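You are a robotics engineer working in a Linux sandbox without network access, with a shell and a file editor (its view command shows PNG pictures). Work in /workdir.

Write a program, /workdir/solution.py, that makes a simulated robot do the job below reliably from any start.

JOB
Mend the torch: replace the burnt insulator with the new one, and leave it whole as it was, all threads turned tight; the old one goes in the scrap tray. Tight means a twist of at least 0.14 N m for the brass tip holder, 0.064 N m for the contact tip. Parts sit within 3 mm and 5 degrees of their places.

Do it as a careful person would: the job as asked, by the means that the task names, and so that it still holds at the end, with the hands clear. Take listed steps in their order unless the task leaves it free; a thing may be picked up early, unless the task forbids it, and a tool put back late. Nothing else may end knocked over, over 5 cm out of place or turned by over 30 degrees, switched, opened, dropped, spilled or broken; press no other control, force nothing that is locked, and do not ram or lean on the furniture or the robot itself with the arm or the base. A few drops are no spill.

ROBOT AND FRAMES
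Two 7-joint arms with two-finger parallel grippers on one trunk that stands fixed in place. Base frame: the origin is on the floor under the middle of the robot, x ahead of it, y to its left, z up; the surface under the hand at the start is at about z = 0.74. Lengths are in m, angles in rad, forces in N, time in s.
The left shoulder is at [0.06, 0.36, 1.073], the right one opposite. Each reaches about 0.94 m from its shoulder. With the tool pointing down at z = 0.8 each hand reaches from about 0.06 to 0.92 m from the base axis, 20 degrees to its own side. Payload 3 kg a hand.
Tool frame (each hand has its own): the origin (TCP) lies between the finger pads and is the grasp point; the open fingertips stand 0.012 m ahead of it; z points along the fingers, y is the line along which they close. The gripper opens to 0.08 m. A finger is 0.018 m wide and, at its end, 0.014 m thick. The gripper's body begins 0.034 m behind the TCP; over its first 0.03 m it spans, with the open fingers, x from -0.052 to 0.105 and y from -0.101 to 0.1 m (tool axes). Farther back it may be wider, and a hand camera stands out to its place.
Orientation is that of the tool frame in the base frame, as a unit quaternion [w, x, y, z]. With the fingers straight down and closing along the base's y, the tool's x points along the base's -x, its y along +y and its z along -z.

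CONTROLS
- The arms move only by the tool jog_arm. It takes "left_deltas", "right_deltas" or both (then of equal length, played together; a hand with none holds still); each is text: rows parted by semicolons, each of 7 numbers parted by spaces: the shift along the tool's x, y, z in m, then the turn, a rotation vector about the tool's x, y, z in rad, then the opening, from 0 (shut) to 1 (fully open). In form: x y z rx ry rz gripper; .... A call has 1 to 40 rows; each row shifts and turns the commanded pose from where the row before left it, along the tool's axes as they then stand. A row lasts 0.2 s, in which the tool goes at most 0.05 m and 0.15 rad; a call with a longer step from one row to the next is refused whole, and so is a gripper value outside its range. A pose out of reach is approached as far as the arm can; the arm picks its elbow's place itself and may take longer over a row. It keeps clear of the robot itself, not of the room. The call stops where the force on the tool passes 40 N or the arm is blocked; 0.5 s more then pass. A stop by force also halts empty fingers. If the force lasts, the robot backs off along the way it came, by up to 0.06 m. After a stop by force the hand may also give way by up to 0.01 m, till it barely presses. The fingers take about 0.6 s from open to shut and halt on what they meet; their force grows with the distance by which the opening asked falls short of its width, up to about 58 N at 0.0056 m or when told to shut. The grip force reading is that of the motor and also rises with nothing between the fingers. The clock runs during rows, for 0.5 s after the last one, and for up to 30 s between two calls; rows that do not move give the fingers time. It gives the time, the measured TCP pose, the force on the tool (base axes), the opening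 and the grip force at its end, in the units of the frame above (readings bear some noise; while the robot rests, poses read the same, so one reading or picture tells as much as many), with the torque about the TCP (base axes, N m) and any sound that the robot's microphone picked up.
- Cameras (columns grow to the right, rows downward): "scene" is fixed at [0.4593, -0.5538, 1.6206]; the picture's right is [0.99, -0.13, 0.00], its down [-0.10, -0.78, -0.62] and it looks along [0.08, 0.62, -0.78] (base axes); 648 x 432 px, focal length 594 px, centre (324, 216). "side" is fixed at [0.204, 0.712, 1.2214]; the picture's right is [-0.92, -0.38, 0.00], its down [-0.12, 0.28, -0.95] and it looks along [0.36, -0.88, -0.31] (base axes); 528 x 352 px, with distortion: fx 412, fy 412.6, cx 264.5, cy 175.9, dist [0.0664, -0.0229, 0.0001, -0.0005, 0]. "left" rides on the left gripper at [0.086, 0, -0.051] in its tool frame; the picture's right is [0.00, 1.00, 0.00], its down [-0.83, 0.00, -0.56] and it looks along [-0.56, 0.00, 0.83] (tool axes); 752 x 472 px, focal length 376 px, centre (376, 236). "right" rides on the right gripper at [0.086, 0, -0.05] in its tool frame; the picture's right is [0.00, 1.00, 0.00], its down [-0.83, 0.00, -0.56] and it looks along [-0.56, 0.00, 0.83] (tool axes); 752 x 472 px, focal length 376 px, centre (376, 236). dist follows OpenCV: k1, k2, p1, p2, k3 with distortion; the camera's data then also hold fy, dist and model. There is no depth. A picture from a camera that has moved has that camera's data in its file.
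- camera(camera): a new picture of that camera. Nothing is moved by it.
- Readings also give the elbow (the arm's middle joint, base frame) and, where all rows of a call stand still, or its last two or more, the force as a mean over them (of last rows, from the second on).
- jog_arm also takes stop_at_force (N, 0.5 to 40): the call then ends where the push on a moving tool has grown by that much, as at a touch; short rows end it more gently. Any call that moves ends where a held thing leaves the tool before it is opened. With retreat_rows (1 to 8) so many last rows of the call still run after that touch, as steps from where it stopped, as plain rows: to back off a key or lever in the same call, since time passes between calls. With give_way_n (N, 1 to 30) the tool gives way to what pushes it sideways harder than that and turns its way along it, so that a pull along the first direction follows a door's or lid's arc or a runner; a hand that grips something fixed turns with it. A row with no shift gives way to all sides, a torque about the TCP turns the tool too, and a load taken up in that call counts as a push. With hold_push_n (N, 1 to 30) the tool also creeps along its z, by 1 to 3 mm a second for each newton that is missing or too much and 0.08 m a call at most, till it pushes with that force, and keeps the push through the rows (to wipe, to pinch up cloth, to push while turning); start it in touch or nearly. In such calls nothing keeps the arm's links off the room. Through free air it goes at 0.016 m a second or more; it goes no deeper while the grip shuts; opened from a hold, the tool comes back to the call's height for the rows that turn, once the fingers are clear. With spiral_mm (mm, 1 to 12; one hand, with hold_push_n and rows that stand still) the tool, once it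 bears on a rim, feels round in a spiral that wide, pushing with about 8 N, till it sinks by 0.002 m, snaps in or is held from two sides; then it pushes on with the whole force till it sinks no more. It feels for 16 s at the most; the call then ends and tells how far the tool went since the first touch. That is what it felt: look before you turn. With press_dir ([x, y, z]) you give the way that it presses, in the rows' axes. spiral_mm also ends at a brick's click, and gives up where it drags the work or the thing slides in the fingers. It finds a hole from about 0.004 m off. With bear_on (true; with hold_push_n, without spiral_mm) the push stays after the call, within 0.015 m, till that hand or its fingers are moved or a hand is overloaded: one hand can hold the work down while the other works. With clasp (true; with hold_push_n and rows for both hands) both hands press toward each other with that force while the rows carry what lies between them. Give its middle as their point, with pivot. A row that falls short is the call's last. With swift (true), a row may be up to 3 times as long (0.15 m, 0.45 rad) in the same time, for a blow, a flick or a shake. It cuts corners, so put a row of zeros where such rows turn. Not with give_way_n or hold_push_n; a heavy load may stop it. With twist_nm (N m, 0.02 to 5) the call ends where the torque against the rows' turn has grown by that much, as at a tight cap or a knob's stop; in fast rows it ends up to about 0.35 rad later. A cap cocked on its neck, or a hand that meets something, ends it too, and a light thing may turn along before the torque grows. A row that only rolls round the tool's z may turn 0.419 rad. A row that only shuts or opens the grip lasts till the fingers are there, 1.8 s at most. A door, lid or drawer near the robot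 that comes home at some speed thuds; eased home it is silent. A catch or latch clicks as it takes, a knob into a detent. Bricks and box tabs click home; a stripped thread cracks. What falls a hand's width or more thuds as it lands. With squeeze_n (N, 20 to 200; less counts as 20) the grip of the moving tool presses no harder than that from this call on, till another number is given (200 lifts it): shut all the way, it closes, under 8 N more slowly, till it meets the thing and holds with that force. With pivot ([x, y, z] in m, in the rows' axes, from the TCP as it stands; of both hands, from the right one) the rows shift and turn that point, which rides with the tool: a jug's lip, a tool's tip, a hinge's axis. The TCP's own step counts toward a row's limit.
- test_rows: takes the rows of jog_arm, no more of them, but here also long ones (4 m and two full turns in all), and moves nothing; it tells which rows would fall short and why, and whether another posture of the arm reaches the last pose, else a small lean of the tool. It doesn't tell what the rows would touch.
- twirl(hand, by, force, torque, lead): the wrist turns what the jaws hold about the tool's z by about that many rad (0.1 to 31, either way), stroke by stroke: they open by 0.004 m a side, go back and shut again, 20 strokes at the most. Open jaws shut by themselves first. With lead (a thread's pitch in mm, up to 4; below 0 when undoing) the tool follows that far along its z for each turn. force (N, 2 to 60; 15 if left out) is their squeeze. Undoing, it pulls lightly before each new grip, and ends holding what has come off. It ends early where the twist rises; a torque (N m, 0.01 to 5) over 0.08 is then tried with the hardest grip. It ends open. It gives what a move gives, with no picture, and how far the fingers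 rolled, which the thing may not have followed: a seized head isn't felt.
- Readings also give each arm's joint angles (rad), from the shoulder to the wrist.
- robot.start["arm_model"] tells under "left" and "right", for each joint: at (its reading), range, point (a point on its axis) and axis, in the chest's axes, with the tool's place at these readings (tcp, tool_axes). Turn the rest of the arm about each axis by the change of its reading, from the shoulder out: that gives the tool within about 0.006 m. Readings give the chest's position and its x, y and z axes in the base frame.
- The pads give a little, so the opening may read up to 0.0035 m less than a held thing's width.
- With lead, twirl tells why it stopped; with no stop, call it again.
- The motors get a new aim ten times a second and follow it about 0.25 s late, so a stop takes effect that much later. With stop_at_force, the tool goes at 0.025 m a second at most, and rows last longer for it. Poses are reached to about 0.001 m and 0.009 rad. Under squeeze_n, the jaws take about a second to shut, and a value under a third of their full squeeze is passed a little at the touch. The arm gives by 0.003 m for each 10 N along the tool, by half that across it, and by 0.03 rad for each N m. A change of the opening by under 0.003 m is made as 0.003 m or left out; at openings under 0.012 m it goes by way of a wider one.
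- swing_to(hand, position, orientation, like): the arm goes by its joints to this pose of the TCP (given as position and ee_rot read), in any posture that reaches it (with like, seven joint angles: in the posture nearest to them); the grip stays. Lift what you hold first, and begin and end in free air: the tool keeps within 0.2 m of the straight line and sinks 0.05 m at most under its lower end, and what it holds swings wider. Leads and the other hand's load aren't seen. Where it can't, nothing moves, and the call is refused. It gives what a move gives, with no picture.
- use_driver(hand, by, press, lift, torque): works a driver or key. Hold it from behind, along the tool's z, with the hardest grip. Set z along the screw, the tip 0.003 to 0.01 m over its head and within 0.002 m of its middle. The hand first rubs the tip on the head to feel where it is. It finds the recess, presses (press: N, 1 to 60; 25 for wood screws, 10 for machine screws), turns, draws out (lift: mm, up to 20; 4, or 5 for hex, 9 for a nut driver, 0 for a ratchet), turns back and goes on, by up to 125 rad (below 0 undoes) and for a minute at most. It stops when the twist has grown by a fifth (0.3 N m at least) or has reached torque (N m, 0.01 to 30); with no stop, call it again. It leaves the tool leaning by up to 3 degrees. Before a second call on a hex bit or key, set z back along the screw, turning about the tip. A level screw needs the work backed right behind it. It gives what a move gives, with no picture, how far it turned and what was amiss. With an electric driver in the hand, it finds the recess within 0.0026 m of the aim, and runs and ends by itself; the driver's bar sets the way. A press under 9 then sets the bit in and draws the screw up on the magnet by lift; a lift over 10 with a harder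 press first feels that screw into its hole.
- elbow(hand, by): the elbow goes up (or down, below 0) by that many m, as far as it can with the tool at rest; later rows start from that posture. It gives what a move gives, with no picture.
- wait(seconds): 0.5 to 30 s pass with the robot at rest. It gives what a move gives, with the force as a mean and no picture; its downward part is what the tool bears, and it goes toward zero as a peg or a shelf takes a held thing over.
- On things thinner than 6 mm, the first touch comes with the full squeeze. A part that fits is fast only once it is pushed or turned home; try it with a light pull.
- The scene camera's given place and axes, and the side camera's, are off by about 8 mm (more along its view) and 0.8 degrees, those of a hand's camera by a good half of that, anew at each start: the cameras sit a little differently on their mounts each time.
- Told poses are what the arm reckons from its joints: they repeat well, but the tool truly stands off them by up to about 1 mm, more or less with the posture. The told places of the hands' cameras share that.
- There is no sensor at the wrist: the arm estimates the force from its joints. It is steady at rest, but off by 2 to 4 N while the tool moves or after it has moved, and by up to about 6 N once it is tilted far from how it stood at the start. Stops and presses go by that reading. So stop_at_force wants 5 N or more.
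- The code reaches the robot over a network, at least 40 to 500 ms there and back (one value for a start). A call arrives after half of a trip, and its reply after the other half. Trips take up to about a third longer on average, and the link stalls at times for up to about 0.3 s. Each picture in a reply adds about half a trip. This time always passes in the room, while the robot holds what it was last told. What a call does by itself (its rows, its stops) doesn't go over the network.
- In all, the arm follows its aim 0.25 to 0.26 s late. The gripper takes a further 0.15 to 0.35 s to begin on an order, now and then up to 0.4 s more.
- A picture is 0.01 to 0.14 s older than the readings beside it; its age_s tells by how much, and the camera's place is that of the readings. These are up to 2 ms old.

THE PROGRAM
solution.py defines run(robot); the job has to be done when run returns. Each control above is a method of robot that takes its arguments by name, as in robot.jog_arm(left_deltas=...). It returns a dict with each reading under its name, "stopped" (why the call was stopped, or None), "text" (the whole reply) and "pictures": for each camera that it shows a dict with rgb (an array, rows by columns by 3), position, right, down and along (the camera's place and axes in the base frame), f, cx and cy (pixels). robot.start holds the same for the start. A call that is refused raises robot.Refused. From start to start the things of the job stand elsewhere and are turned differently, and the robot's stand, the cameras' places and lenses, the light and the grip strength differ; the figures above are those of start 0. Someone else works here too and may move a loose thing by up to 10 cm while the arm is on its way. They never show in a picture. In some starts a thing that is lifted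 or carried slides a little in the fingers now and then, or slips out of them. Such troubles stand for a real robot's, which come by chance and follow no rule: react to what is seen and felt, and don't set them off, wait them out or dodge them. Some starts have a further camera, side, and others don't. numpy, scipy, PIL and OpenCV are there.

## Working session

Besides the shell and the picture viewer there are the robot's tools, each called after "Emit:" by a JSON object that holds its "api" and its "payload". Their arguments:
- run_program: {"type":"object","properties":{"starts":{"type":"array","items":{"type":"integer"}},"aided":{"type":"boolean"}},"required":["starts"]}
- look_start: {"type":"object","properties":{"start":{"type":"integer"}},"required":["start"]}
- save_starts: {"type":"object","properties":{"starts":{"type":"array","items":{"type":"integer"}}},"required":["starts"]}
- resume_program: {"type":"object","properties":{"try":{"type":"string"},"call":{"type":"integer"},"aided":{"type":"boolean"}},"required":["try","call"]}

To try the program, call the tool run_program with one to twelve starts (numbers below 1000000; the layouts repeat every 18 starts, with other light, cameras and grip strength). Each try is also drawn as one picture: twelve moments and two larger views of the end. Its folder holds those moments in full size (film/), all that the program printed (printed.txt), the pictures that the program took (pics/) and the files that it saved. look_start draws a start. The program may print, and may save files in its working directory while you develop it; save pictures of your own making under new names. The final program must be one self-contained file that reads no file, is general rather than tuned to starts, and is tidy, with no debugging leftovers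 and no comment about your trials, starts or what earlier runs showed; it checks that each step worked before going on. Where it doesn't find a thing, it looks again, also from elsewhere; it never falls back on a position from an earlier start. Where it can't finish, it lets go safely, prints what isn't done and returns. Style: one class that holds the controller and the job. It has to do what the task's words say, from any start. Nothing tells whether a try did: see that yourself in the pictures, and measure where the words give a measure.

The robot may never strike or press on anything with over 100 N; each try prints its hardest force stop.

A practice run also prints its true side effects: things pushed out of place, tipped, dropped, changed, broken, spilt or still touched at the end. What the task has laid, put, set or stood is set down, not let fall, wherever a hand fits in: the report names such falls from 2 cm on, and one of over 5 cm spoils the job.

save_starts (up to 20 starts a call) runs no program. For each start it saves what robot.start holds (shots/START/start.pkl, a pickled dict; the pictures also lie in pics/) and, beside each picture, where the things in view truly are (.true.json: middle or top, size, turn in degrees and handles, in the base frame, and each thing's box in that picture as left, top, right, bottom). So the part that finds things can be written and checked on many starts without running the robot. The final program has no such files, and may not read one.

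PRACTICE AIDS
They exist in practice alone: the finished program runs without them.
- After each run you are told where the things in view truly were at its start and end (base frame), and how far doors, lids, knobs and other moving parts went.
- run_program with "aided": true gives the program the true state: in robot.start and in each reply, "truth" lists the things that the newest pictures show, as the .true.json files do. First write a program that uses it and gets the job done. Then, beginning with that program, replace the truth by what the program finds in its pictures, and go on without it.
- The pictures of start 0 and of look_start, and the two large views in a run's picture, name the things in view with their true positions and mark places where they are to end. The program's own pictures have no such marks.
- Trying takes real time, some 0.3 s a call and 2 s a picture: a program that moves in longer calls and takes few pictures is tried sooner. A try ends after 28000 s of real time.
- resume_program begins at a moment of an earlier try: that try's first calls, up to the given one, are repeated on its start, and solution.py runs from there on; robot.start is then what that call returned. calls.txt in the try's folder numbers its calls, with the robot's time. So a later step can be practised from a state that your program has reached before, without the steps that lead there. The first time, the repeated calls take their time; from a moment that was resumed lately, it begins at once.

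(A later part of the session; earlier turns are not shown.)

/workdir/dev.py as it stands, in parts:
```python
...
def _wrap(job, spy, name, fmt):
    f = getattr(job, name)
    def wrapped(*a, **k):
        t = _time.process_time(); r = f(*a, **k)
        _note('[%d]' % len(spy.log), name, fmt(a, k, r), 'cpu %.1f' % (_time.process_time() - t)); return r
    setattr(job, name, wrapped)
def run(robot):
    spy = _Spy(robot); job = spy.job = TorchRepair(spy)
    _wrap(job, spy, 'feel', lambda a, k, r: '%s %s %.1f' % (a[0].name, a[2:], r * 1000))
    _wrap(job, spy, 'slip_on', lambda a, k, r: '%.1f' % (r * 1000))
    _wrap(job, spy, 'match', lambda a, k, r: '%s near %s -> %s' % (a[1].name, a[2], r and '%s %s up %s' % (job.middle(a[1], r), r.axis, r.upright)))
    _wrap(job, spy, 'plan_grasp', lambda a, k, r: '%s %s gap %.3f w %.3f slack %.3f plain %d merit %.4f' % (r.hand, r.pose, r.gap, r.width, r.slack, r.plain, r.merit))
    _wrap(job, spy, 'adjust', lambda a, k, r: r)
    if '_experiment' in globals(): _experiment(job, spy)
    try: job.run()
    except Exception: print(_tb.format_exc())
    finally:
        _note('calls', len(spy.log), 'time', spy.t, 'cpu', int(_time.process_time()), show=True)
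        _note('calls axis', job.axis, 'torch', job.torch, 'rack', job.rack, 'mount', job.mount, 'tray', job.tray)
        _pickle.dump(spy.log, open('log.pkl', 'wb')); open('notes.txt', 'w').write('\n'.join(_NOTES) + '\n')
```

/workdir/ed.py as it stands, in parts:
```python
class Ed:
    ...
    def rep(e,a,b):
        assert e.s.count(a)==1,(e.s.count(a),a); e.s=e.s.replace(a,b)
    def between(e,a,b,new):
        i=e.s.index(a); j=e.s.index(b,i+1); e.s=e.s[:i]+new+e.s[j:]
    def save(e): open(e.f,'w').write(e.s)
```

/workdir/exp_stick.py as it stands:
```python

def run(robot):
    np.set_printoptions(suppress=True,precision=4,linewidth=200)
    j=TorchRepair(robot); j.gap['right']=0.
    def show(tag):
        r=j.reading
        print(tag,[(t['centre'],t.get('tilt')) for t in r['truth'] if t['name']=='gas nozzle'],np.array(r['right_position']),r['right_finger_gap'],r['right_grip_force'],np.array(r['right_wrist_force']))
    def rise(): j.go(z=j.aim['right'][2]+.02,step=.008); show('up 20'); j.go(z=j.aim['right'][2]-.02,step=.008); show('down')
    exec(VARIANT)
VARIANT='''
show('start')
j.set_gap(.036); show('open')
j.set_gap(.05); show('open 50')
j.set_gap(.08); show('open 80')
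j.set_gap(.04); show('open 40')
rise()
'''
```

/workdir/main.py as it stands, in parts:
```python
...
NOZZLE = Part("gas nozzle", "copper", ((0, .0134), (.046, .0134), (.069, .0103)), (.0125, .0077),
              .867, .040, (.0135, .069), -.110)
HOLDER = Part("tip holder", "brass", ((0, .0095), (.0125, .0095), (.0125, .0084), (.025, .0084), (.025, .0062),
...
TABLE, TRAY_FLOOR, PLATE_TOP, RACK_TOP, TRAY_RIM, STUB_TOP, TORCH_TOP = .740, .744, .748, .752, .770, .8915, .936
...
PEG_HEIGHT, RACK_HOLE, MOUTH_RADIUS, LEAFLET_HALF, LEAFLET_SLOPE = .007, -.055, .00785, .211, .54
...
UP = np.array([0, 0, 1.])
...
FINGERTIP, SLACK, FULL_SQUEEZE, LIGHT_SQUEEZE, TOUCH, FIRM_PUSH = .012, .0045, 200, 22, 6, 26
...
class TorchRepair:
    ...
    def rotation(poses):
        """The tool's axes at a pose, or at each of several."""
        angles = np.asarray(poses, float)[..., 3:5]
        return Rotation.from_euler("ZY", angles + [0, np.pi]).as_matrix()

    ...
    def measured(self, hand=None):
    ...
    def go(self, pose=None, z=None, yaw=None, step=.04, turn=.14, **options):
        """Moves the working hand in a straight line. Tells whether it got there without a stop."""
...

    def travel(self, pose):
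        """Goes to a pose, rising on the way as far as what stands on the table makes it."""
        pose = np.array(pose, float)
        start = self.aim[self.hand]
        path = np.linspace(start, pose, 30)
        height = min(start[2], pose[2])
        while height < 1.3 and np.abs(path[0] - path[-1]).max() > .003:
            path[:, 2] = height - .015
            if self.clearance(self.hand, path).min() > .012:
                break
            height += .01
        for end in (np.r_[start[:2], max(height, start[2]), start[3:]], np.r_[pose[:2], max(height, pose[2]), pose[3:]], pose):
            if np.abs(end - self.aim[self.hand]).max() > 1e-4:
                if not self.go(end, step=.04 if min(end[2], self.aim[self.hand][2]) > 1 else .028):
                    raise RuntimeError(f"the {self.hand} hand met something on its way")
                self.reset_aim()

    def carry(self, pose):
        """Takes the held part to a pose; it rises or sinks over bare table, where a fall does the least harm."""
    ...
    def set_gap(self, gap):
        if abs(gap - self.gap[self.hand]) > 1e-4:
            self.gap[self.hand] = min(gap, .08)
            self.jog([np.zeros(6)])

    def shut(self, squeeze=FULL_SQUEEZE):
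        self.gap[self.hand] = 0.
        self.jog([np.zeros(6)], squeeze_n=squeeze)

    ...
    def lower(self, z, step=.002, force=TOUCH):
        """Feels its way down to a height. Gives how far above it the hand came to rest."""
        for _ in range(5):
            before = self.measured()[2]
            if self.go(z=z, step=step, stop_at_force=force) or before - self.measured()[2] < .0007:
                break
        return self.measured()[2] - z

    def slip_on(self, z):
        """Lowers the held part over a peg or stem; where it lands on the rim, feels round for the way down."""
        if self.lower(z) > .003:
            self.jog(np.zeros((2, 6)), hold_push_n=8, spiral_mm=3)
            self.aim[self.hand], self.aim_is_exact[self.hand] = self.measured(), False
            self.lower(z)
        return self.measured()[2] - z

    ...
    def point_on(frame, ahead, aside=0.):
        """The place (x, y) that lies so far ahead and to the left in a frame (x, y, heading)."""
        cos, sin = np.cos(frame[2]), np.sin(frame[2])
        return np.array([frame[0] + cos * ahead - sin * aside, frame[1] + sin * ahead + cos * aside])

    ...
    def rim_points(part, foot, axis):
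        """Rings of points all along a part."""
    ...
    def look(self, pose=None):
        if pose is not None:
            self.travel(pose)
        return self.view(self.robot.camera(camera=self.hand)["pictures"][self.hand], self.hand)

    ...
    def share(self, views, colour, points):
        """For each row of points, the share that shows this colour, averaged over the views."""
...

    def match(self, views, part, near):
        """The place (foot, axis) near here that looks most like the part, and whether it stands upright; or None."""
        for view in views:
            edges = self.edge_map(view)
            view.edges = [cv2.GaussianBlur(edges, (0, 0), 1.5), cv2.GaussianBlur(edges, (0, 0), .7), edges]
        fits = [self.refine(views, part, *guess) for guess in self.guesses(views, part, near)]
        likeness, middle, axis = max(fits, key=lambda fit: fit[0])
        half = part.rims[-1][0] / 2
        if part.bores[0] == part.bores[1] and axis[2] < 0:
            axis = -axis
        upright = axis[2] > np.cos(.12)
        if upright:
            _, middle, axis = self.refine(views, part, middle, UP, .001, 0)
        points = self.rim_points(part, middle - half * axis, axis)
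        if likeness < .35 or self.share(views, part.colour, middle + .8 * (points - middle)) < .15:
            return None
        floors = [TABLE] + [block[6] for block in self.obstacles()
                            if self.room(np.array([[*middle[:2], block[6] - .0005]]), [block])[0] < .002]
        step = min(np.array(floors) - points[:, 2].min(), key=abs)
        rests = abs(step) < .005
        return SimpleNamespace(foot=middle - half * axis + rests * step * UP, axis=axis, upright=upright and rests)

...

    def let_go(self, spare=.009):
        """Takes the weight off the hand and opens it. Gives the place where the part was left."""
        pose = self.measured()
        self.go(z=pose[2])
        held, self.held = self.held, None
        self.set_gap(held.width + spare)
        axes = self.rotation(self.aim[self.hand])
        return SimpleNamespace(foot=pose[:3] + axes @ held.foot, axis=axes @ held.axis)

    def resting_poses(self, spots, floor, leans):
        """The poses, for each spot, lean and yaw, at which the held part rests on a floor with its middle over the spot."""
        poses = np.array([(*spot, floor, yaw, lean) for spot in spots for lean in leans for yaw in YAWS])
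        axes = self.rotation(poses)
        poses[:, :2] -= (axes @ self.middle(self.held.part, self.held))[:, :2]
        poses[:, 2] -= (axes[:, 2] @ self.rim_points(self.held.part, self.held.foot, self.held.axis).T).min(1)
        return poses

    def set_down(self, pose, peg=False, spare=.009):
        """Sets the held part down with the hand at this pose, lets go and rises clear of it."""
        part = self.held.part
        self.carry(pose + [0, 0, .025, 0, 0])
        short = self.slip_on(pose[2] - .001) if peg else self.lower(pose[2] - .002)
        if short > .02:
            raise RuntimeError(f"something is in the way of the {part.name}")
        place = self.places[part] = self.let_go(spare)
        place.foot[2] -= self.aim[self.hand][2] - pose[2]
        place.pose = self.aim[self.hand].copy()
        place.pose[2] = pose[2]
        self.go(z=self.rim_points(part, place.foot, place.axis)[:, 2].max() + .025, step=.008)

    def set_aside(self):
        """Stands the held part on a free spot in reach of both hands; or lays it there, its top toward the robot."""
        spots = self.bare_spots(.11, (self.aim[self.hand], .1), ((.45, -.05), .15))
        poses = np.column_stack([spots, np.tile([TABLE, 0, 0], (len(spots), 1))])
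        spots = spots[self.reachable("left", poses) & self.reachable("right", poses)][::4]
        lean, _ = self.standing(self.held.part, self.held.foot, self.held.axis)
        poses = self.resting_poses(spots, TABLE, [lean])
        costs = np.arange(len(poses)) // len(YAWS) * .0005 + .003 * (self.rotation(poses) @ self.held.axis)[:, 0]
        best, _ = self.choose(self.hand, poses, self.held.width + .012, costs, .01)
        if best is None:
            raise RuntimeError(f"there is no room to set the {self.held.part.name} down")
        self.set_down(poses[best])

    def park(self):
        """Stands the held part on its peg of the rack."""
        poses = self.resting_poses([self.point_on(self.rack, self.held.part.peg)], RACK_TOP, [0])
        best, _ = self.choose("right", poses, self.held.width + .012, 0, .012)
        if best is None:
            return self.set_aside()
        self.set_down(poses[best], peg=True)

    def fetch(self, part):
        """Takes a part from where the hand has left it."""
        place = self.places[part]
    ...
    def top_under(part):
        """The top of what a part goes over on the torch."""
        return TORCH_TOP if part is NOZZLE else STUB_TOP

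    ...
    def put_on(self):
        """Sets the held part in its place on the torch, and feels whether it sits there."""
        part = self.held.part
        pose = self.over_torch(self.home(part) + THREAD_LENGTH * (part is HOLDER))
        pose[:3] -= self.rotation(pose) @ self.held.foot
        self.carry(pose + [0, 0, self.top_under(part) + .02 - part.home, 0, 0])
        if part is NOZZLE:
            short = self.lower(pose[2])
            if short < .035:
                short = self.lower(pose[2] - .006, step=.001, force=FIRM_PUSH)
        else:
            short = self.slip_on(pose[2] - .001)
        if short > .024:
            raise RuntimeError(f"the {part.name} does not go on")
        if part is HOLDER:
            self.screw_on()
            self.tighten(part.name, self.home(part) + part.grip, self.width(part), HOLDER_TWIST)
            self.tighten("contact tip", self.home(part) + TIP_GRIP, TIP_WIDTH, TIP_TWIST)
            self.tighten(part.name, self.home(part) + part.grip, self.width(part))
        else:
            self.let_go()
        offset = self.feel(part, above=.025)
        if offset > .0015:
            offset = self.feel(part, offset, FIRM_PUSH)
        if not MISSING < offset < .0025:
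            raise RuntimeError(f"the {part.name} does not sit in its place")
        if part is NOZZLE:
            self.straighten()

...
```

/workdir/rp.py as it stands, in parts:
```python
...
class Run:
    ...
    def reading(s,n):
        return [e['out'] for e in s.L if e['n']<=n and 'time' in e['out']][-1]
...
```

Emit:
{"api": "resume_program", "payload": {"try": "026_start15", "call": 100, "aided": true}}

```text
start 15: the program ran to its end; ended at 190 s after 6 calls; force stops 0; side effects: none; picture: runs/028_start15/film.png
truly, at the start (base frame, m): new insulator middle [0.545, 0.022, 0.75], turned -72.0 degrees; steel nozzle ring middle [0.59, -0.15, 0.861], turned -90.0 degrees; contact tip middle [0.59, -0.15, 0.917], turned -90.0 degrees; gas nozzle middle [0.59, -0.15, 0.902], turned -90.0 degrees; burnt insulator middle [0.59, -0.15, 0.855], turned -90.0 degrees; torch scrap top [0.531, 0.128, 0.744], turned -79.0 degrees; scrap tray middle [0.531, 0.128, 0.755], turned -79.0 degrees
truly, at the end (base frame, m): new insulator middle [0.545, 0.022, 0.75], turned -72.0 degrees; steel nozzle ring middle [0.59, -0.15, 0.861], turned -90.0 degrees; gas diffuser middle [0.59, -0.15, 0.874], turned -90.0 degrees; brass tip holder middle [0.59, -0.15, 0.895], turned -90.0 degrees; contact tip middle [0.59, -0.15, 0.917], turned -90.0 degrees; gas nozzle middle [0.591, -0.481, 0.786], turned -108.0 degrees; burnt insulator middle [0.59, -0.15, 0.855], turned -90.0 degrees; torch scrap top [0.531, 0.128, 0.744], turned -79.0 degrees
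start [([0.59, -0.48, 0.786], 0)] [ 0.5898 -0.4799  0.792 ] 0.0264 46.0 [0.3 0.2 2.2]
open [([0.592, -0.483, 0.787], 4)] [ 0.5897 -0.4798  0.7919] 0.0364 0.0 [-0.2  0.6  1.6]
open 50 [([0.594, -0.485, 0.788], 9)] [ 0.5898 -0.4798  0.7918] 0.0503 0.0 [-0.5  0.3  1.5]
open 80 [([0.591, -0.481, 0.786], 0)] [ 0.5898 -0.4799  0.792 ] 0.0801 0.1 [-0.3  0.1  1.6]
open 40 [([0.591, -0.481, 0.786], 0)] [ 0.5898 -0.4798  0.792 ] 0.0399 0.0 [-0.4 -0.1  1.6]
up 20 [([0.591, -0.481, 0.786], 0)] [ 0.5893 -0.4801  0.812 ] 0.0399 0.1 [0.6 0.8 1.5]
down [([0.591, -0.481, 0.786], 0)] [ 0.5895 -0.4803  0.7925] 0.0399 0.1 [0.5 1.2 1.2]
```

```bash
cd /workdir; python3 - <<'E'
s=open('exp_stick.py').read()
s=s[:s.index("VARIANT='''")]+"""VARIANT='''
def tilt(): return [t.get('tilt') for t in j.reading['truth'] if t['name']=='gas nozzle'][0]
j.set_gap(.08); z0=j.aim['right'][2]; y0=j.aim['right'][3]
for dz in (0,-.012,.008):
  for sq in (FULL_SQUEEZE,LIGHT_SQUEEZE):
    res=[]
    for k in range(8):
        j.set_gap(.039); j.go(z=z0+dz,yaw=y0+.13*k); j.shut(sq); g=j.reading['right_finger_gap']; j.go(z=z0+dz+.002); j.go(z=z0+dz); j.set_gap(.036); t=tilt(); res.append((t,g))
        if t>1: j.set_gap(.08)
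    print(dz,sq,res)
'''
"""
s=s.replace("exec(VARIANT)","exec(VARIANT,{**globals(),**locals()})")
open('exp_stick.py','w').write(s)
E
cat main.py exp_stick.py > solution.py
```

```text
(no output)
```

Emit:
{"api": "resume_program", "payload": {"try": "026_start15", "call": 100, "aided": true}}

```text
start 15: the program ran to its end; ended at 555 s after 298 calls; force stops 0; side effects: none; picture: runs/029_start15/film.png
truly, at the start (base frame, m): new insulator middle [0.545, 0.022, 0.75], turned -72.0 degrees; steel nozzle ring middle [0.59, -0.15, 0.861], turned -90.0 degrees; contact tip middle [0.59, -0.15, 0.917], turned -90.0 degrees; gas nozzle middle [0.59, -0.15, 0.902], turned -90.0 degrees; burnt insulator middle [0.59, -0.15, 0.855], turned -90.0 degrees; torch scrap top [0.531, 0.128, 0.744], turned -79.0 degrees; scrap tray middle [0.531, 0.128, 0.755], turned -79.0 degrees
truly, at the end (base frame, m): new insulator middle [0.545, 0.022, 0.75], turned -72.0 degrees; steel nozzle ring middle [0.59, -0.15, 0.861], turned -90.0 degrees; gas diffuser middle [0.59, -0.15, 0.874], turned -90.0 degrees; brass tip holder middle [0.59, -0.15, 0.895], turned -90.0 degrees; contact tip middle [0.59, -0.15, 0.917], turned -90.0 degrees; gas nozzle middle [0.589, -0.48, 0.786], turned -108.0 degrees; burnt insulator middle [0.59, -0.15, 0.855], turned -90.0 degrees; torch scrap top [0.531, 0.128, 0.744], turned -79.0 degrees
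0 200 [(4, 0.0264), (4, 0.0264), (4, 0.0265), (4, 0.0265), (4, 0.0264), (3, 0.0264), (3, 0.0264), (3, 0.0265)]
0 22 [(0, 0.0267), (0, 0.0267), (0, 0.0265), (0, 0.0269), (0, 0.0265), (0, 0.0265), (4, 0.0265), (1, 0.0265)]
-0.012 200 [(0, 0.0264), (0, 0.0267), (0, 0.0267), (0, 0.0265), (0, 0.0265), (0, 0.0265), (0, 0.0264), (0, 0.0265)]
-0.012 22 [(0, 0.0265), (0, 0.0269), (0, 0.0269), (0, 0.0265), (0, 0.0269), (0, 0.0267), (0, 0.0265), (0, 0.0269)]
0.008 200 [(0, 0.0262), (0, 0.0262), (0, 0.0264), (0, 0.0264), (0, 0.0264), (0, 0.0262), (0, 0.0264), (0, 0.0264)]
0.008 22 [(0, 0.0265), (0, 0.0264), (0, 0.0267), (0, 0.0267), (0, 0.0264), (0, 0.0265), (0, 0.0265), (0, 0.0267)]
```

```bash
cd /workdir; python3 - <<'E'
s=open('exp_stick.py').read()
s=s[:s.index("VARIANT='''")]+"""VARIANT='''
def tilt(): return [t.get('tilt') for t in j.reading['truth'] if t['name']=='gas nozzle'][0]
j.set_gap(.08); z0=j.aim['right'][2]; y0=j.aim['right'][3]
for dz in np.arange(-.008,.0125,.001):
    res=[]
    for k in range(4):
        j.set_gap(.039); j.go(z=z0+dz,yaw=y0+.17*k); j.shut(); j.set_gap(.036); t=tilt(); res.append(t)
        if t>1: j.set_gap(.08)
    print(round(dz,4),round(j.measured()[2]-.752,4),j.reading['right_wrist_force'][2],res)
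'''
"""
open('exp_stick.py','w').write(s)
E
cat main.py exp_stick.py > solution.py
```

```text
(no output)
```

Emit:
{"api": "resume_program", "payload": {"try": "026_start15", "call": 100, "aided": true}}

```text
start 15: the program ran to its end; ended at 620 s after 339 calls; force stops 0; side effects: none; picture: runs/030_start15/film.png
truly, at the start (base frame, m): new insulator middle [0.545, 0.022, 0.75], turned -72.0 degrees; steel nozzle ring middle [0.59, -0.15, 0.861], turned -90.0 degrees; contact tip middle [0.59, -0.15, 0.917], turned -90.0 degrees; gas nozzle middle [0.59, -0.15, 0.902], turned -90.0 degrees; burnt insulator middle [0.59, -0.15, 0.855], turned -90.0 degrees; torch scrap top [0.531, 0.128, 0.744], turned -79.0 degrees; scrap tray middle [0.531, 0.128, 0.755], turned -79.0 degrees
truly, at the end (base frame, m): new insulator middle [0.545, 0.022, 0.75], turned -72.0 degrees; steel nozzle ring middle [0.59, -0.15, 0.861], turned -90.0 degrees; gas diffuser middle [0.59, -0.15, 0.874], turned -90.0 degrees; brass tip holder middle [0.59, -0.15, 0.895], turned -90.0 degrees; contact tip middle [0.59, -0.15, 0.917], turned -90.0 degrees; gas nozzle middle [0.589, -0.48, 0.786], turned -104.0 degrees; burnt insulator middle [0.59, -0.15, 0.855], turned -90.0 degrees; torch scrap top [0.531, 0.128, 0.744], turned -79.0 degrees
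-0.008 0.0352 -0.1 [0, 0, 0, 0]
-0.007 0.0352 0.1 [0, 0, 0, 0]
-0.006 0.0351 4.8 [0, 0, 0, 0]
-0.005 0.035 0.8 [0, 0, 0, 0]
-0.004 0.0361 -1.4 [0, 0, 0, 0]
-0.003 0.0363 0.4 [0, 0, 0, 0]
-0.002 0.0384 -0.1 [0, 0, 0, 0]
-0.001 0.0385 0.9 [0, 0, 0, 0]
0.0 0.0399 1.5 [0, 0, 4, 2]
0.001 0.0409 1.5 [0, 0, 0, 0]
0.002 0.0422 1.1 [0, 0, 0, 0]
0.003 0.0431 1.1 [0, 0, 0, 0]
0.004 0.0444 1.1 [0, 0, 0, 0]
0.005 0.0455 2.0 [0, 0, 0, 0]
0.006 0.0459 1.0 [0, 0, 0, 0]
0.007 0.0471 2.2 [0, 0, 0, 0]
0.008 0.0479 0.8 [0, 0, 0, 0]
0.009 0.0491 0.4 [0, 0, 0, 0]
0.01 0.05 -0.4 [0, 0, 0, 0]
0.011 0.051 1.7 [0, 0, 0, 0]
0.012 0.052 1.2 [0, 0, 0, 0]
```

```bash
cd /workdir; python3 - <<'E'
s=open('exp_stick.py').read()
s=s[:s.index("VARIANT='''")]+"""VARIANT='''
def tilt(): return [t.get('tilt') for t in j.reading['truth'] if t['name']=='gas nozzle'][0]
j.set_gap(.08); z0=j.aim['right'][2]; y0=j.aim['right'][3]
for dz in np.arange(-.004,.0095,.001):
    res=[]
    for k in range(6):
        j.set_gap(.039); j.go(z=z0+dz,yaw=y0+.13*k); j.shut(); j.go(z=z0+dz+.002); j.go(z=z0+dz); j.set_gap(.036); t=tilt(); res.append(t)
        if t>1: j.set_gap(.08)
    print(round(dz,4),round(j.measured()[2]-.752,4),j.reading['right_wrist_force'][2],res)
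'''
"""
open('exp_stick.py','w').write(s)
E
cat main.py exp_stick.py > solution.py
```

```text
(no output)
```

Emit:
{"api": "resume_program", "payload": {"try": "026_start15", "call": 100, "aided": true}}

```text
start 15: the program ran to its end; ended at 754 s after 511 calls; force stops 0; side effects: none; picture: runs/031_start15/film.png
truly, at the start (base frame, m): new insulator middle [0.545, 0.022, 0.75], turned -72.0 degrees; steel nozzle ring middle [0.59, -0.15, 0.861], turned -90.0 degrees; contact tip middle [0.59, -0.15, 0.917], turned -90.0 degrees; gas nozzle middle [0.59, -0.15, 0.902], turned -90.0 degrees; burnt insulator middle [0.59, -0.15, 0.855], turned -90.0 degrees; torch scrap top [0.531, 0.128, 0.744], turned -79.0 degrees; scrap tray middle [0.531, 0.128, 0.755], turned -79.0 degrees
truly, at the end (base frame, m): new insulator middle [0.545, 0.022, 0.75], turned -72.0 degrees; steel nozzle ring middle [0.59, -0.15, 0.861], turned -90.0 degrees; gas diffuser middle [0.59, -0.15, 0.874], turned -90.0 degrees; brass tip holder middle [0.59, -0.15, 0.895], turned -90.0 degrees; contact tip middle [0.59, -0.15, 0.917], turned -90.0 degrees; gas nozzle middle [0.589, -0.481, 0.786], turned -106.0 degrees; burnt insulator middle [0.59, -0.15, 0.855], turned -90.0 degrees; torch scrap top [0.531, 0.128, 0.744], turned -79.0 degrees
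-0.004 0.0359 0.1 [0, 0, 0, 0, 0, 0]
-0.003 0.0371 0.7 [0, 0, 0, 0, 0, 0]
-0.002 0.0379 1.3 [0, 0, 0, 0, 0, 0]
-0.001 0.039 1.6 [0, 0, 0, 0, 0, 0]
0.0 0.0398 1.0 [4, 4, 4, 5, 4, 6]
0.001 0.0412 1.9 [0, 0, 0, 0, 0, 0]
0.002 0.0423 0.4 [0, 0, 0, 0, 0, 0]
0.003 0.043 0.6 [0, 0, 0, 0, 0, 0]
0.004 0.044 1.4 [0, 0, 0, 0, 0, 0]
0.005 0.0451 2.1 [0, 0, 0, 0, 0, 0]
0.006 0.0463 1.3 [0, 0, 0, 0, 0, 0]
0.007 0.0472 1.6 [0, 0, 0, 0, 0, 0]
0.008 0.0479 2.0 [0, 0, 0, 0, 0, 0]
0.009 0.0487 1.3 [0, 0, 0, 0, 0, 0]
```

```bash
cd /workdir; cat slides.py; ls runs | awk -F_ '{print $1}' | uniq -c | tail -15
```

```text
import lg,glob,sys,numpy as np
from scipy.spatial.transform import Rotation as Rot
np.set_printoptions(suppress=True,precision=1)
for run in sys.argv[1:]:
  for d in sorted(glob.glob('runs/%03d_start*'%int(run))):
    s=d.split('start')[1]; _,L=lg.rd(run+'.'+s); last=None
    for e in L:
        o=e['out']
        if not e['held']: last=None; continue
        h='left' if 'left_deltas' in e['args'] or e['args'].get('hand')=='left' else 'right'
        if 'time' not in o or o[h+'_finger_gap']<.004 or o[h+'_grip_force']<10: continue
        p=np.array(o[h+'_position']);R=Rot.from_quat(np.roll(o[h+'_ee_rot'],-1)).as_matrix()
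        for t in o.get('truth',[]):
            if 'centre' in t and lg.N[e['held'][0]][0] in t['name']:
                dd=(np.array(t['centre'])-p)@R*1000
                if last and (np.abs(dd-last[0]).max()>1.8 or abs(t['tilt']-last[1])>1): print(run,s,e['n'],e['held'][0],'/'.join(e['where'][-5:-2]),'slide',dd-last[0],'tilt',last[1],'->',t['tilt'],'gap %.1f'%(o[h+'_finger_gap']*1000))
                last=dd,t['tilt']
     12 017
     12 018
      4 019
      8 020
      8 021
     12 022
      1 023
      1 024
     12 025
      8 026
      1 027
      1 028
      1 029
      1 030
      1 031
```

```bash
cd /workdir; python3 slides.py 17 18 19 20 21 22 25 26 2>&1 | cut -c1-150 | head -50
```

```text
17 13 127 burnt insulator scrap/look/travel slide [ 0.4  0.3 -0.1] tilt 0 -> 9 gap 25.4
17 14 153 new insulator run/put_on/travel slide [-0.1  0.1  2.7] tilt 0 -> 0 gap 25.6
17 15 174 nozzle ring run/run/put_on slide [-0.2 -0.5  2.2] tilt 0 -> 0 gap 26.4
17 16 127 burnt insulator scrap/look/travel slide [0.3 0.7 3.9] tilt 0 -> 0 gap 25.5
17 2 136 burnt insulator scrap/look/travel slide [ 0.3  0.4 -0.2] tilt 0 -> 9 gap 25.8
17 3 128 burnt insulator scrap/look/travel slide [0.5 0.4 0.3] tilt 1 -> 9 gap 25.7
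17 6 126 burnt insulator scrap/look/travel slide [0.7 0.1 0.3] tilt 0 -> 9 gap 25.7
17 8 136 burnt insulator run/run/scrap slide [ 0.  -1.1  2.5] tilt 0 -> 1 gap 25.6
18 20 91 tip holder run/_exp/travel slide [-0.2  0.2 -2. ] tilt 0 -> 1 gap 17.3
19 9 138 burnt insulator scrap/carry/travel slide [-1.1 -0.4 -0.4] tilt 0 -> 9 gap 25.8
20 0 344 tip holder put_on/slip_on/lower slide [0.1 0.5 2.3] tilt 0 -> 0 gap 17.4
20 10 76 gas nozzle set_down/carry/travel slide [1.2 0.6 0.4] tilt 90 -> 13 gap 26.2
20 10 112 gas nozzle set_down/carry/travel slide [-0.4  1.   1.5] tilt 90 -> 4 gap 26.2
20 10 208 tip holder set_down/carry/travel slide [ 0.2 -0.   0.2] tilt 95 -> 78 gap 17.8
20 10 226 tip holder set_down/carry/travel slide [ 0.1 -0.4  0.6] tilt 94 -> 34 gap 17.8
20 10 244 tip holder set_down/carry/travel slide [-0.3  0.   1.3] tilt 95 -> 26 gap 10.7
20 10 261 tip holder set_down/carry/travel slide [ 0.5 -0.8  1.6] tilt 95 -> 35 gap 10.7
20 10 280 tip holder set_down/carry/travel slide [ 1.1 -0.7  1.1] tilt 95 -> 35 gap 10.9
20 10 297 tip holder set_down/carry/travel slide [ 0.2 -0.1  0.2] tilt 95 -> 35 gap 10.9
20 10 316 tip holder set_down/carry/travel slide [ 0.1 -0.3  0.5] tilt 94 -> 34 gap 10.9
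20 10 336 tip holder set_down/carry/travel slide [ 0.  -0.9  0.4] tilt 95 -> 35 gap 10.9
20 10 352 tip holder set_down/carry/travel slide [-0.  -0.6  0.7] tilt 95 -> 35 gap 10.9
20 10 371 tip holder set_down/carry/travel slide [ 0.1 -0.8  0.5] tilt 95 -> 35 gap 10.7
20 10 388 tip holder set_down/carry/travel slide [-0.3 -0.2  0.9] tilt 95 -> 34 gap 10.7
20 10 407 tip holder set_down/carry/travel slide [0.1 0.3 0.3] tilt 95 -> 35 gap 10.5
20 10 423 tip holder set_down/carry/travel slide [-0.  -0.4  0.4] tilt 94 -> 43 gap 15.8
20 10 442 tip holder set_down/carry/travel slide [-0.9 -0.8  0.8] tilt 95 -> 34 gap 10.9
20 10 462 tip holder set_down/carry/travel slide [-0.8 -0.2  0.3] tilt 95 -> 34 gap 10.9
20 10 479 tip holder set_down/carry/travel slide [ 0.8 -0.3  1.5] tilt 94 -> 34 gap 10.9
20 10 496 tip holder set_down/carry/travel slide [-0.1 -0.5  1.3] tilt 95 -> 26 gap 10.9
20 10 530 tip holder set_down/carry/travel slide [ 1.  -0.3  1.3] tilt 95 -> 35 gap 11.1
20 10 546 tip holder set_down/carry/travel slide [-1.  -0.8  1.2] tilt 95 -> 9 gap 10.9
20 10 634 nozzle ring set_down/carry/travel slide [ 0.4  0.1 -0.2] tilt 1 -> 18 gap 26.5
20 11 264 nozzle ring set_down/slip_on/lower slide [ 0.1  0.  -0.3] tilt 0 -> 2 gap 25.9
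20 11 265 nozzle ring run/park/set_down slide [ 0.  -0.6 -1.3] tilt 2 -> 0 gap 25.9
20 11 338 new insulator set_down/carry/travel slide [-2.5  1.6  0.6] tilt 0 -> 1 gap 25.4
20 12 72 gas nozzle set_down/carry/travel slide [ 0.3  0.1 -0.5] tilt 90 -> 12 gap 25.8
20 12 461 nozzle ring set_down/carry/travel slide [-0.9  0.1 -0.4] tilt 0 -> 8 gap 26.4
20 2 188 burnt insulator scrap/carry/travel slide [ 0.1 -0.  -0.2] tilt 0 -> 9 gap 25.8
20 3 73 gas nozzle set_down/carry/travel slide [ 0.7 -0.9  0.7] tilt 90 -> 4 gap 26.4
20 3 122 gas nozzle set_down/carry/travel slide [ 0.  -0.5  0.2] tilt 90 -> 4 gap 26.4
20 3 253 diffuser set_down/carry/travel slide [-0.3 -0.1  3.1] tilt 0 -> 0 gap 19.7
20 3 292 burnt insulator scrap/carry/travel slide [-0.4  0.7 -0.6] tilt 0 -> 9 gap 25.7
20 7 167 burnt insulator scrap/carry/travel slide [0.7 0.6 0.1] tilt 0 -> 26 gap 25.4
20 7 445 gas nozzle set_down/carry/travel slide [-0.3  0.2  0.3] tilt 91 -> 23 gap 26.1
20 7 447 gas nozzle set_aside/set_down/carry slide [-0.4 -0.1 -0.2] tilt 22 -> 14 gap 26.1
20 9 168 diffuser set_down/carry/travel slide [ 2.1 -0.  -0.9] tilt 90 -> 168 gap 19.3
21 11 218 burnt insulator scrap/carry/travel slide [ 0.5  3.4 -0.4] tilt 0 -> 0 gap 25.7
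21 11 239 new insulator set_down/carry/travel slide [-3.4  0.6  0.1] tilt 0 -> 1 gap 25.4
21 13 229 burnt insulator scrap/carry/travel slide [ 0.1  0.5 -0.8] tilt 0 -> 9 gap 24.8
```

```bash
cd /workdir; python3 slides.py 17 18 19 20 21 22 25 26 2>&1 | python3 -c "
import sys,re
for l in sys.stdin:
    m=re.search(r'\[(.*?)\]',l)
    if m and abs(float(m.group(1).split()[2]))>2.5: print(l.strip()[:140])
"
```

```text
17 14 153 new insulator run/put_on/travel slide [-0.1  0.1  2.7] tilt 0 -> 0 gap 25.6
17 16 127 burnt insulator scrap/look/travel slide [0.3 0.7 3.9] tilt 0 -> 0 gap 25.5
20 3 253 diffuser set_down/carry/travel slide [-0.3 -0.1  3.1] tilt 0 -> 0 gap 19.7
21 8 195 burnt insulator set_down/carry/travel slide [0.  0.2 3.1] tilt 0 -> 0 gap 25.6
26 10 54 gas nozzle set_down/carry/travel slide [-5.2  1.3 18.2] tilt 0 -> 5 gap 25.4
```

```bash
cd /workdir; grep -h "slip_on [-0-9]" runs/02[0-6]_*/notes.txt | awk '{print int($3+100.5)-100}' | sort -n | uniq -c; grep "slip_on [-0-9]" runs/02[0-6]_*/notes.txt | awk '$3>3.5' | head -20; cat ed.py
```

```text
      2 -1
     55 0
    196 1
     71 2
     11 3
      8 4
      1 5
      1 12
      1 17
      1 21
runs/020_start11/notes.txt:[120] slip_on 3.7 cpu 0.0
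runs/021_start5/notes.txt:[95] slip_on 16.7 cpu 0.0
runs/022_start39/notes.txt:[116] slip_on 4.5 cpu 0.0
runs/022_start43/notes.txt:[177] slip_on 3.6 cpu 0.0
runs/025_start48/notes.txt:[133] slip_on 4.4 cpu 0.0
runs/025_start48/notes.txt:[230] slip_on 3.9 cpu 0.0
runs/025_start56/notes.txt:[272] slip_on 3.6 cpu 0.0
runs/026_start10/notes.txt:[57] slip_on 20.5 cpu 0.0
runs/026_start11/notes.txt:[101] slip_on 3.7 cpu 0.0
runs/026_start12/notes.txt:[368] slip_on 11.9 cpu 0.0
class Ed:
    def __init__(e,f='main.py'): e.f=f; e.s=open(f).read()
    def rep(e,a,b):
        assert e.s.count(a)==1,(e.s.count(a),a); e.s=e.s.replace(a,b)
    def between(e,a,b,new):
        i=e.s.index(a); j=e.s.index(b,i+1); e.s=e.s[:i]+new+e.s[j:]
    def save(e): open(e.f,'w').write(e.s)
```

```bash
cd /workdir; cp main.py old/main_v6.py; python3 - <<'E'
from ed import Ed
e=Ed()
e.rep(".867, .040, (.0135, .069), -.110)",".867, .037, (.0135, .069), -.110)")
e.between("    def let_go(self","    def resting_poses",'''    def let_go(self, spare=.009):
        """Takes the weight off the hand and opens it."""
        self.go(z=self.measured()[2])
        width, self.held = self.held.width, None
        self.set_gap(width + spare)

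''')
e.between("    def set_down(self","    def set_aside",'''    def set_down(self, pose, peg=False, spare=.009):
        """Sets the held part down with the hand at this pose, lets go and rises clear of it."""
        held, part, leeway = self.held, self.held.part, .015 + self.slide_room()
        self.carry(pose + [0, 0, leeway + .005, 0, 0])
        if self.slip_on(pose[2] - .001) > PEG_HEIGHT - .001 if peg else self.lower(pose[2] - .002) > leeway:
            raise RuntimeError(f"something is in the way of the {part.name}")
        pose, axes = np.r_[self.aim[self.hand][:2], pose[2:]], self.rotation(pose)
        self.let_go(spare)
        place = self.places[part] = SimpleNamespace(foot=pose[:3] + axes @ held.foot, axis=axes @ held.axis, pose=pose)
        self.go(z=self.rim_points(part, place.foot, place.axis)[:, 2].max() + .025, step=.008)

''')
e.rep('''        poses = self.resting_poses([self.point_on(self.rack, self.held.part.peg)], RACK_TOP, [0])
''','''        part = self.held.part
        poses = self.resting_poses([self.point_on(self.rack, part.peg)], RACK_TOP, [0])
''')
e.rep('''        self.set_down(poses[best], peg=True)
''','''        self.set_down(poses[best], peg=True)
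        if not self.shows([self.look()], part, self.places[part].foot, UP):
            raise RuntimeError(f"the {part.name} did not stay on its peg")
''')
e.rep('''        points = self.rim_points(part, middle - half * axis, axis)
        if likeness < .35 or self.share(views, part.colour, middle + .8 * (points - middle)) < .15:
            return None
''','''        foot = middle - half * axis
        if likeness < .35 or not self.shows(views, part, foot, axis):
            return None
''')
e.rep("step = min(np.array(floors) - points[:, 2].min(), key=abs)","step = min(np.array(floors) - self.rim_points(part, foot, axis)[:, 2].min(), key=abs)")
e.rep("return SimpleNamespace(foot=middle - half * axis + rests * step * UP,","return SimpleNamespace(foot=foot + rests * step * UP,")
e.rep('''    def match(self, views, part, near):''','''    def shows(self, views, part, foot, axis):
        """Whether the views show the part's colour where it would be if it lay so."""
        points = self.rim_points(part, foot, axis)
        return self.share(views, part.colour, .8 * points + .2 * points.mean(0)) > .15

    def match(self, views, part, near):''')
e.rep('''    def travel(self, pose):''','''    def slide_room(self):
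        """How far the held part may have slid down in the fingers unnoticed."""
        return self.held.part.grip / 2 if self.held else 0.

    def travel(self, pose):''')
e.rep("path[:, 2] = height - .015\n","path[:, 2] = height - .015 - self.slide_room()\n")
e.rep("self.top_under(part) + .02 - part.home, 0, 0])","self.top_under(part) + .015 + self.slide_room() - part.home, 0, 0])")
e.save()
E
grep -n "let_go" main.py
```

```text
1002:    def let_go(self, spare=.009):
1023:        self.let_go(spare)
1172:        self.let_go()
1234:            self.let_go()
```

```bash
cd /workdir; python3 - <<'E'
from ed import Ed
e=Ed()
e.rep('''        if self.slip_on(pose[2] - .001) > PEG_HEIGHT - .001 if peg else self.lower(pose[2] - .002) > leeway:
''','''        short = self.slip_on(pose[2] - .001) if peg else self.lower(pose[2] - .002)
        if short > (PEG_HEIGHT - .001 if peg else leeway):
''')
e.save()
e=Ed('dev.py')
e.rep("    _wrap(job, spy, 'adjust'","""    def _sh(a, k, r):
        p = job.rim_points(*a[1:]); return '%s %d views %.2f' % (a[1].name, len(a[0]), job.share(a[0], a[1].colour, .8 * p + .2 * p.mean(0)))
    _wrap(job, spy, 'shows', _sh)
    _wrap(job, spy, 'adjust'""")
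e.save()
E
cat main.py dev.py > solution.py; python3 -c "import solution"; cat exp_slip.py
```

```text
# ---- practice only: lets go of carried parts at random moments, to exercise the recovery
def _experiment(job, spy):
    rng = np.random.default_rng(int(abs(spy.start['right_position'][0]) * 1e4) + int(spy.start['pictures']['right']['rgb'].sum()) % 100000)
    real = spy.r; state = dict(left=None)
    class Dropper:
        def __getattr__(s, name): return getattr(real, name)
        def jog_arm(s, **k):
            key = job.hand + '_deltas'
            if state['left'] is not None and job.held and job.gap[job.hand] == 0 and 'hold_push_n' not in k:
                rows = [r.split() for r in k[key].split(';')]
                for i, r in enumerate(rows):
                    state['left'] -= np.linalg.norm([float(x) for x in r[:3]])
                    if state['left'] < 0:
                        state['left'] = None
                        rows = rows[:i + 2]
                        for r2 in rows[i:]: r2[6] = str((job.held.width + .006) / .08)
                        out = real.jog_arm(**{key: ';'.join(' '.join(r) for r in rows)})
                        real.wait(seconds=.5)
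                        out = real.jog_arm(**{key: '0 0 0 0 0 0 0'})
                        _note('DROP', len(spy.log), job.held.part.name, np.array(out[job.hand + '_position']), show=True)
                        return dict(out, stopped='the held thing left the tool')
            return real.jog_arm(**k)
    spy.r = Dropper()
    transfer = job.transfer
    def wrapped(*a):
        state['left'] = rng.uniform(0, .5) if rng.random() < _CHANCE else None
        return transfer(*a)
    job.transfer = wrapped
_CHANCE = .35
```

Emit:
{"api": "run_program", "payload": {"starts": [0,1,2,3,4,5,6,7,8,9], "aided": true}}

```text
start 0: the program ran to its end; ended at 828 s after 443 calls; force stops 0; side effects: none; picture: runs/032_start0/film.png
truly, at the start (base frame, m): new insulator middle [0.57, -0.001, 0.75], turned 67.0 degrees; steel nozzle ring middle [0.59, -0.1, 0.861], turned -90.0 degrees; contact tip middle [0.59, -0.1, 0.917], turned -90.0 degrees; gas nozzle middle [0.59, -0.1, 0.902], turned -90.0 degrees; burnt insulator middle [0.59, -0.1, 0.855], turned -90.0 degrees; torch scrap top [0.467, 0.049, 0.744], turned 2.0 degrees
truly, at the end (base frame, m): new insulator middle [0.59, -0.1, 0.855], turned 58.0 degrees; steel nozzle ring middle [0.59, -0.1, 0.861], turned -91.0 degrees; contact tip middle [0.59, -0.1, 0.917], turned -27.0 degrees; gas nozzle middle [0.59, -0.1, 0.901], turned -114.0 degrees; burnt insulator middle [0.47, 0.049, 0.754], turned -87.0 degrees; torch scrap top [0.467, 0.049, 0.744], turned 2.0 degrees
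  [55 t=89] set_down/carry/travel/go [] stopped in row 5 (right hand): the held thing left the tool
Mishap: the gas nozzle slipped out of the fingers
The torch is mended and the burnt insulator is in the scrap tray.
calls 443 time 827.9 cpu 48

start 1: the program ran to its end; ended at 869 s after 450 calls; force stops 0; side effects: none; picture: runs/032_start1/film.png
truly, at the start (base frame, m): new insulator middle [0.527, -0.018, 0.75], turned -104.0 degrees; steel nozzle ring middle [0.59, -0.1, 0.861], turned -90.0 degrees; contact tip middle [0.59, -0.1, 0.917], turned -90.0 degrees; gas nozzle middle [0.59, -0.1, 0.902], turned -90.0 degrees; burnt insulator middle [0.59, -0.1, 0.855], turned -90.0 degrees; torch scrap top [0.526, 0.153, 0.744], turned -80.0 degrees
truly, at the end (base frame, m): new insulator middle [0.59, -0.1, 0.855], turned -99.0 degrees; steel nozzle ring middle [0.59, -0.1, 0.861], turned -91.0 degrees; contact tip middle [0.59, -0.1, 0.917], turned -28.0 degrees; gas nozzle middle [0.59, -0.1, 0.902], turned -177.0 degrees; burnt insulator middle [0.527, 0.153, 0.754], turned -151.0 degrees; torch scrap top [0.526, 0.153, 0.744], turned -80.0 degrees
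  [55 t=91] set_down/carry/travel/go [] stopped in row 5 (right hand): the held thing left the tool
Mishap: the gas nozzle slipped out of the fingers
Mishap: something is in the way of the diffuser
The torch is mended and the burnt insulator is in the scrap tray.
calls 450 time 869.3 cpu 48

start 2: the program ran to its end; ended at 658 s after 360 calls; force stops 0; side effects: none; picture: runs/032_start2/film.png
truly, at the start (base frame, m): new insulator middle [0.629, -0.068, 0.75], turned -157.0 degrees; steel nozzle ring middle [0.74, -0.15, 0.861], turned -90.0 degrees; contact tip middle [0.74, -0.15, 0.917], turned -90.0 degrees; gas nozzle middle [0.74, -0.15, 0.902], turned -90.0 degrees; burnt insulator middle [0.74, -0.15, 0.855], turned -90.0 degrees; torch scrap top [0.677, 0.144, 0.744], turned -112.0 degrees; scrap tray middle [0.677, 0.144, 0.755], turned -112.0 degrees
truly, at the end (base frame, m): new insulator middle [0.74, -0.15, 0.855], turned -164.0 degrees; steel nozzle ring middle [0.741, -0.15, 0.861], turned -91.0 degrees; contact tip middle [0.74, -0.15, 0.917], turned -27.0 degrees; gas nozzle middle [0.741, -0.15, 0.902], turned -90.0 degrees; burnt insulator middle [0.677, 0.145, 0.754], turned -22.0 degrees; torch scrap top [0.677, 0.145, 0.744], turned -113.0 degrees
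The torch is mended and the burnt insulator is in the scrap tray.
calls 360 time 658.0 cpu 21

start 3: the program ran to its end; ended at 740 s after 378 calls; force stops 0; side effects: none; picture: runs/032_start3/film.png
truly, at the start (base frame, m): new insulator middle [0.677, -0.225, 0.75], turned -141.0 degrees; steel nozzle ring middle [0.64, -0.15, 0.861], turned -90.0 degrees; contact tip middle [0.64, -0.15, 0.917], turned -90.0 degrees; gas nozzle middle [0.64, -0.15, 0.902], turned -90.0 degrees; burnt insulator middle [0.64, -0.15, 0.855], turned -90.0 degrees; torch scrap top [0.661, 0.133, 0.744], turned 159.0 degrees
truly, at the end (base frame, m): new insulator middle [0.64, -0.15, 0.855], turned -134.0 degrees; steel nozzle ring middle [0.64, -0.15, 0.861], turned -90.0 degrees; contact tip middle [0.64, -0.15, 0.917], turned -28.0 degrees; gas nozzle middle [0.64, -0.151, 0.902], turned -89.0 degrees; burnt insulator middle [0.662, 0.133, 0.754], turned -86.0 degrees; torch scrap top [0.661, 0.133, 0.744], turned 159.0 degrees
The torch is mended and the burnt insulator is in the scrap tray.
calls 378 time 740.0 cpu 30

start 4: the program ran to its end; ended at 729 s after 385 calls; force stops 0; side effects: none; picture: runs/032_start4/film.png
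truly, at the start (base frame, m): new insulator middle [0.694, -0.171, 0.758], turned -163.0 degrees; steel nozzle ring middle [0.59, -0.2, 0.861], turned -90.0 degrees; contact tip middle [0.59, -0.2, 0.917], turned -90.0 degrees; gas nozzle middle [0.59, -0.2, 0.902], turned -90.0 degrees; burnt insulator middle [0.59, -0.2, 0.855], turned -90.0 degrees; torch scrap top [0.524, 0.083, 0.744], turned -100.0 degrees
truly, at the end (base frame, m): new insulator middle [0.591, -0.2, 0.855], turned -160.0 degrees; steel nozzle ring middle [0.591, -0.2, 0.861], turned -91.0 degrees; contact tip middle [0.59, -0.2, 0.917], turned -29.0 degrees; gas nozzle middle [0.591, -0.2, 0.902], turned -91.0 degrees; burnt insulator middle [0.524, 0.085, 0.754], turned -21.0 degrees; torch scrap top [0.524, 0.083, 0.744], turned -100.0 degrees
The torch is mended and the burnt insulator is in the scrap tray.
calls 385 time 728.9 cpu 28

start 5: the program ran to its end; ended at 647 s after 365 calls; force stops 0; side effects: none; picture: runs/032_start5/film.png
truly, at the start (base frame, m): new insulator middle [0.417, -0.139, 0.75], turned 39.0 degrees; steel nozzle ring middle [0.59, -0.2, 0.861], turned -90.0 degrees; contact tip middle [0.59, -0.2, 0.917], turned -90.0 degrees; gas nozzle middle [0.59, -0.2, 0.902], turned -90.0 degrees; burnt insulator middle [0.59, -0.2, 0.855], turned -90.0 degrees; torch scrap top [0.687, 0.05, 0.744], turned -47.0 degrees
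truly, at the end (base frame, m): new insulator middle [0.59, -0.2, 0.855], turned 45.0 degrees; steel nozzle ring middle [0.589, -0.2, 0.861], turned -91.0 degrees; contact tip middle [0.59, -0.2, 0.917], turned -37.0 degrees; gas nozzle middle [0.59, -0.2, 0.902], turned -91.0 degrees; burnt insulator middle [0.688, 0.05, 0.754], turned -107.0 degrees; torch scrap top [0.687, 0.05, 0.744], turned -47.0 degrees
The torch is mended and the burnt insulator is in the scrap tray.
calls 365 time 647.2 cpu 21

start 6: the program ran to its end; ended at 677 s after 361 calls; force stops 0; side effects: none; picture: runs/032_start6/film.png
truly, at the start (base frame, m): new insulator middle [0.589, -0.106, 0.75], turned 4.0 degrees; steel nozzle ring middle [0.64, -0.2, 0.861], turned -90.0 degrees; contact tip middle [0.64, -0.2, 0.917], turned -90.0 degrees; gas nozzle middle [0.64, -0.2, 0.902], turned -90.0 degrees; burnt insulator middle [0.64, -0.2, 0.855], turned -90.0 degrees; torch scrap top [0.714, 0.102, 0.744], turned -66.0 degrees; scrap tray middle [0.714, 0.102, 0.755], turned -66.0 degrees
truly, at the end (base frame, m): new insulator middle [0.64, -0.2, 0.855], turned 1.0 degrees; steel nozzle ring middle [0.64, -0.2, 0.861], turned -92.0 degrees; gas nozzle middle [0.641, -0.199, 0.902], turned -91.0 degrees; burnt insulator middle [0.713, 0.101, 0.754], turned -129.0 degrees; torch scrap top [0.715, 0.102, 0.744], turned -66.0 degrees
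The torch is mended and the burnt insulator is in the scrap tray.
calls 361 time 677.1 cpu 23

start 7: the program ran to its end; ended at 668 s after 376 calls; force stops 0; side effects: none; picture: runs/032_start7/film.png
truly, at the start (base frame, m): new insulator middle [0.708, 0.0, 0.75], turned -71.0 degrees; steel nozzle ring middle [0.59, -0.15, 0.861], turned -90.0 degrees; contact tip middle [0.59, -0.15, 0.917], turned -90.0 degrees; gas nozzle middle [0.59, -0.15, 0.902], turned -90.0 degrees; burnt insulator middle [0.59, -0.15, 0.855], turned -90.0 degrees; torch scrap top [0.473, -0.043, 0.744], turned 155.0 degrees
truly, at the end (base frame, m): new insulator middle [0.591, -0.15, 0.855], turned 12.0 degrees; steel nozzle ring middle [0.59, -0.15, 0.861], turned -90.0 degrees; contact tip middle [0.59, -0.15, 0.917], turned -29.0 degrees; gas nozzle middle [0.59, -0.15, 0.901], turned -89.0 degrees; burnt insulator middle [0.473, -0.042, 0.754], turned -93.0 degrees; torch scrap top [0.473, -0.043, 0.744], turned 155.0 degrees
The torch is mended and the burnt insulator is in the scrap tray.
calls 376 time 667.9 cpu 22

start 8: the program ran to its end; ended at 762 s after 383 calls; force stops 0; side effects: none; picture: runs/032_start8/film.png
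truly, at the start (base frame, m): new insulator middle [0.48, -0.103, 0.75], turned -26.0 degrees; steel nozzle ring middle [0.64, -0.15, 0.861], turned -90.0 degrees; contact tip middle [0.64, -0.15, 0.917], turned -90.0 degrees; gas nozzle middle [0.64, -0.15, 0.902], turned -90.0 degrees; burnt insulator middle [0.64, -0.15, 0.855], turned -90.0 degrees; torch scrap top [0.551, 0.011, 0.744], turned -107.0 degrees; scrap tray middle [0.551, 0.011, 0.755], turned -107.0 degrees
truly, at the end (base frame, m): new insulator middle [0.64, -0.149, 0.855], turned -18.0 degrees; steel nozzle ring middle [0.64, -0.149, 0.861], turned -91.0 degrees; contact tip middle [0.64, -0.15, 0.917], turned -25.0 degrees; gas nozzle middle [0.64, -0.15, 0.902], turned -83.0 degrees; burnt insulator middle [0.549, 0.01, 0.754], turned -35.0 degrees; torch scrap top [0.551, 0.012, 0.744], turned -107.0 degrees
  [50 t=90] run/run/take_off/go [] stopped in row 8 (right hand): the held thing left the tool
Mishap: the gas nozzle slipped out of the fingers
The torch is mended and the burnt insulator is in the scrap tray.
calls 383 time 761.6 cpu 22

start 9: the program ran to its end; ended at 743 s after 383 calls; force stops 0; side effects: none; picture: runs/032_start9/film.png
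truly, at the start (base frame, m): new insulator middle [0.798, -0.033, 0.75], turned 134.0 degrees; steel nozzle ring middle [0.69, -0.15, 0.861], turned -90.0 degrees; contact tip middle [0.69, -0.15, 0.917], turned -90.0 degrees; gas nozzle middle [0.69, -0.15, 0.902], turned -90.0 degrees; burnt insulator middle [0.69, -0.15, 0.855], turned -90.0 degrees; torch scrap top [0.678, 0.132, 0.744], turned -76.0 degrees; scrap tray middle [0.678, 0.132, 0.755], turned -76.0 degrees
truly, at the end (base frame, m): new insulator middle [0.69, -0.15, 0.855], turned 174.0 degrees; steel nozzle ring middle [0.69, -0.15, 0.861], turned -91.0 degrees; gas nozzle middle [0.69, -0.15, 0.902], turned -90.0 degrees; burnt insulator middle [0.678, 0.133, 0.754], turned -142.0 degrees; torch scrap top [0.678, 0.132, 0.744], turned -76.0 degrees
The torch is mended and the burnt insulator is in the scrap tray.
calls 383 time 742.6 cpu 27
```

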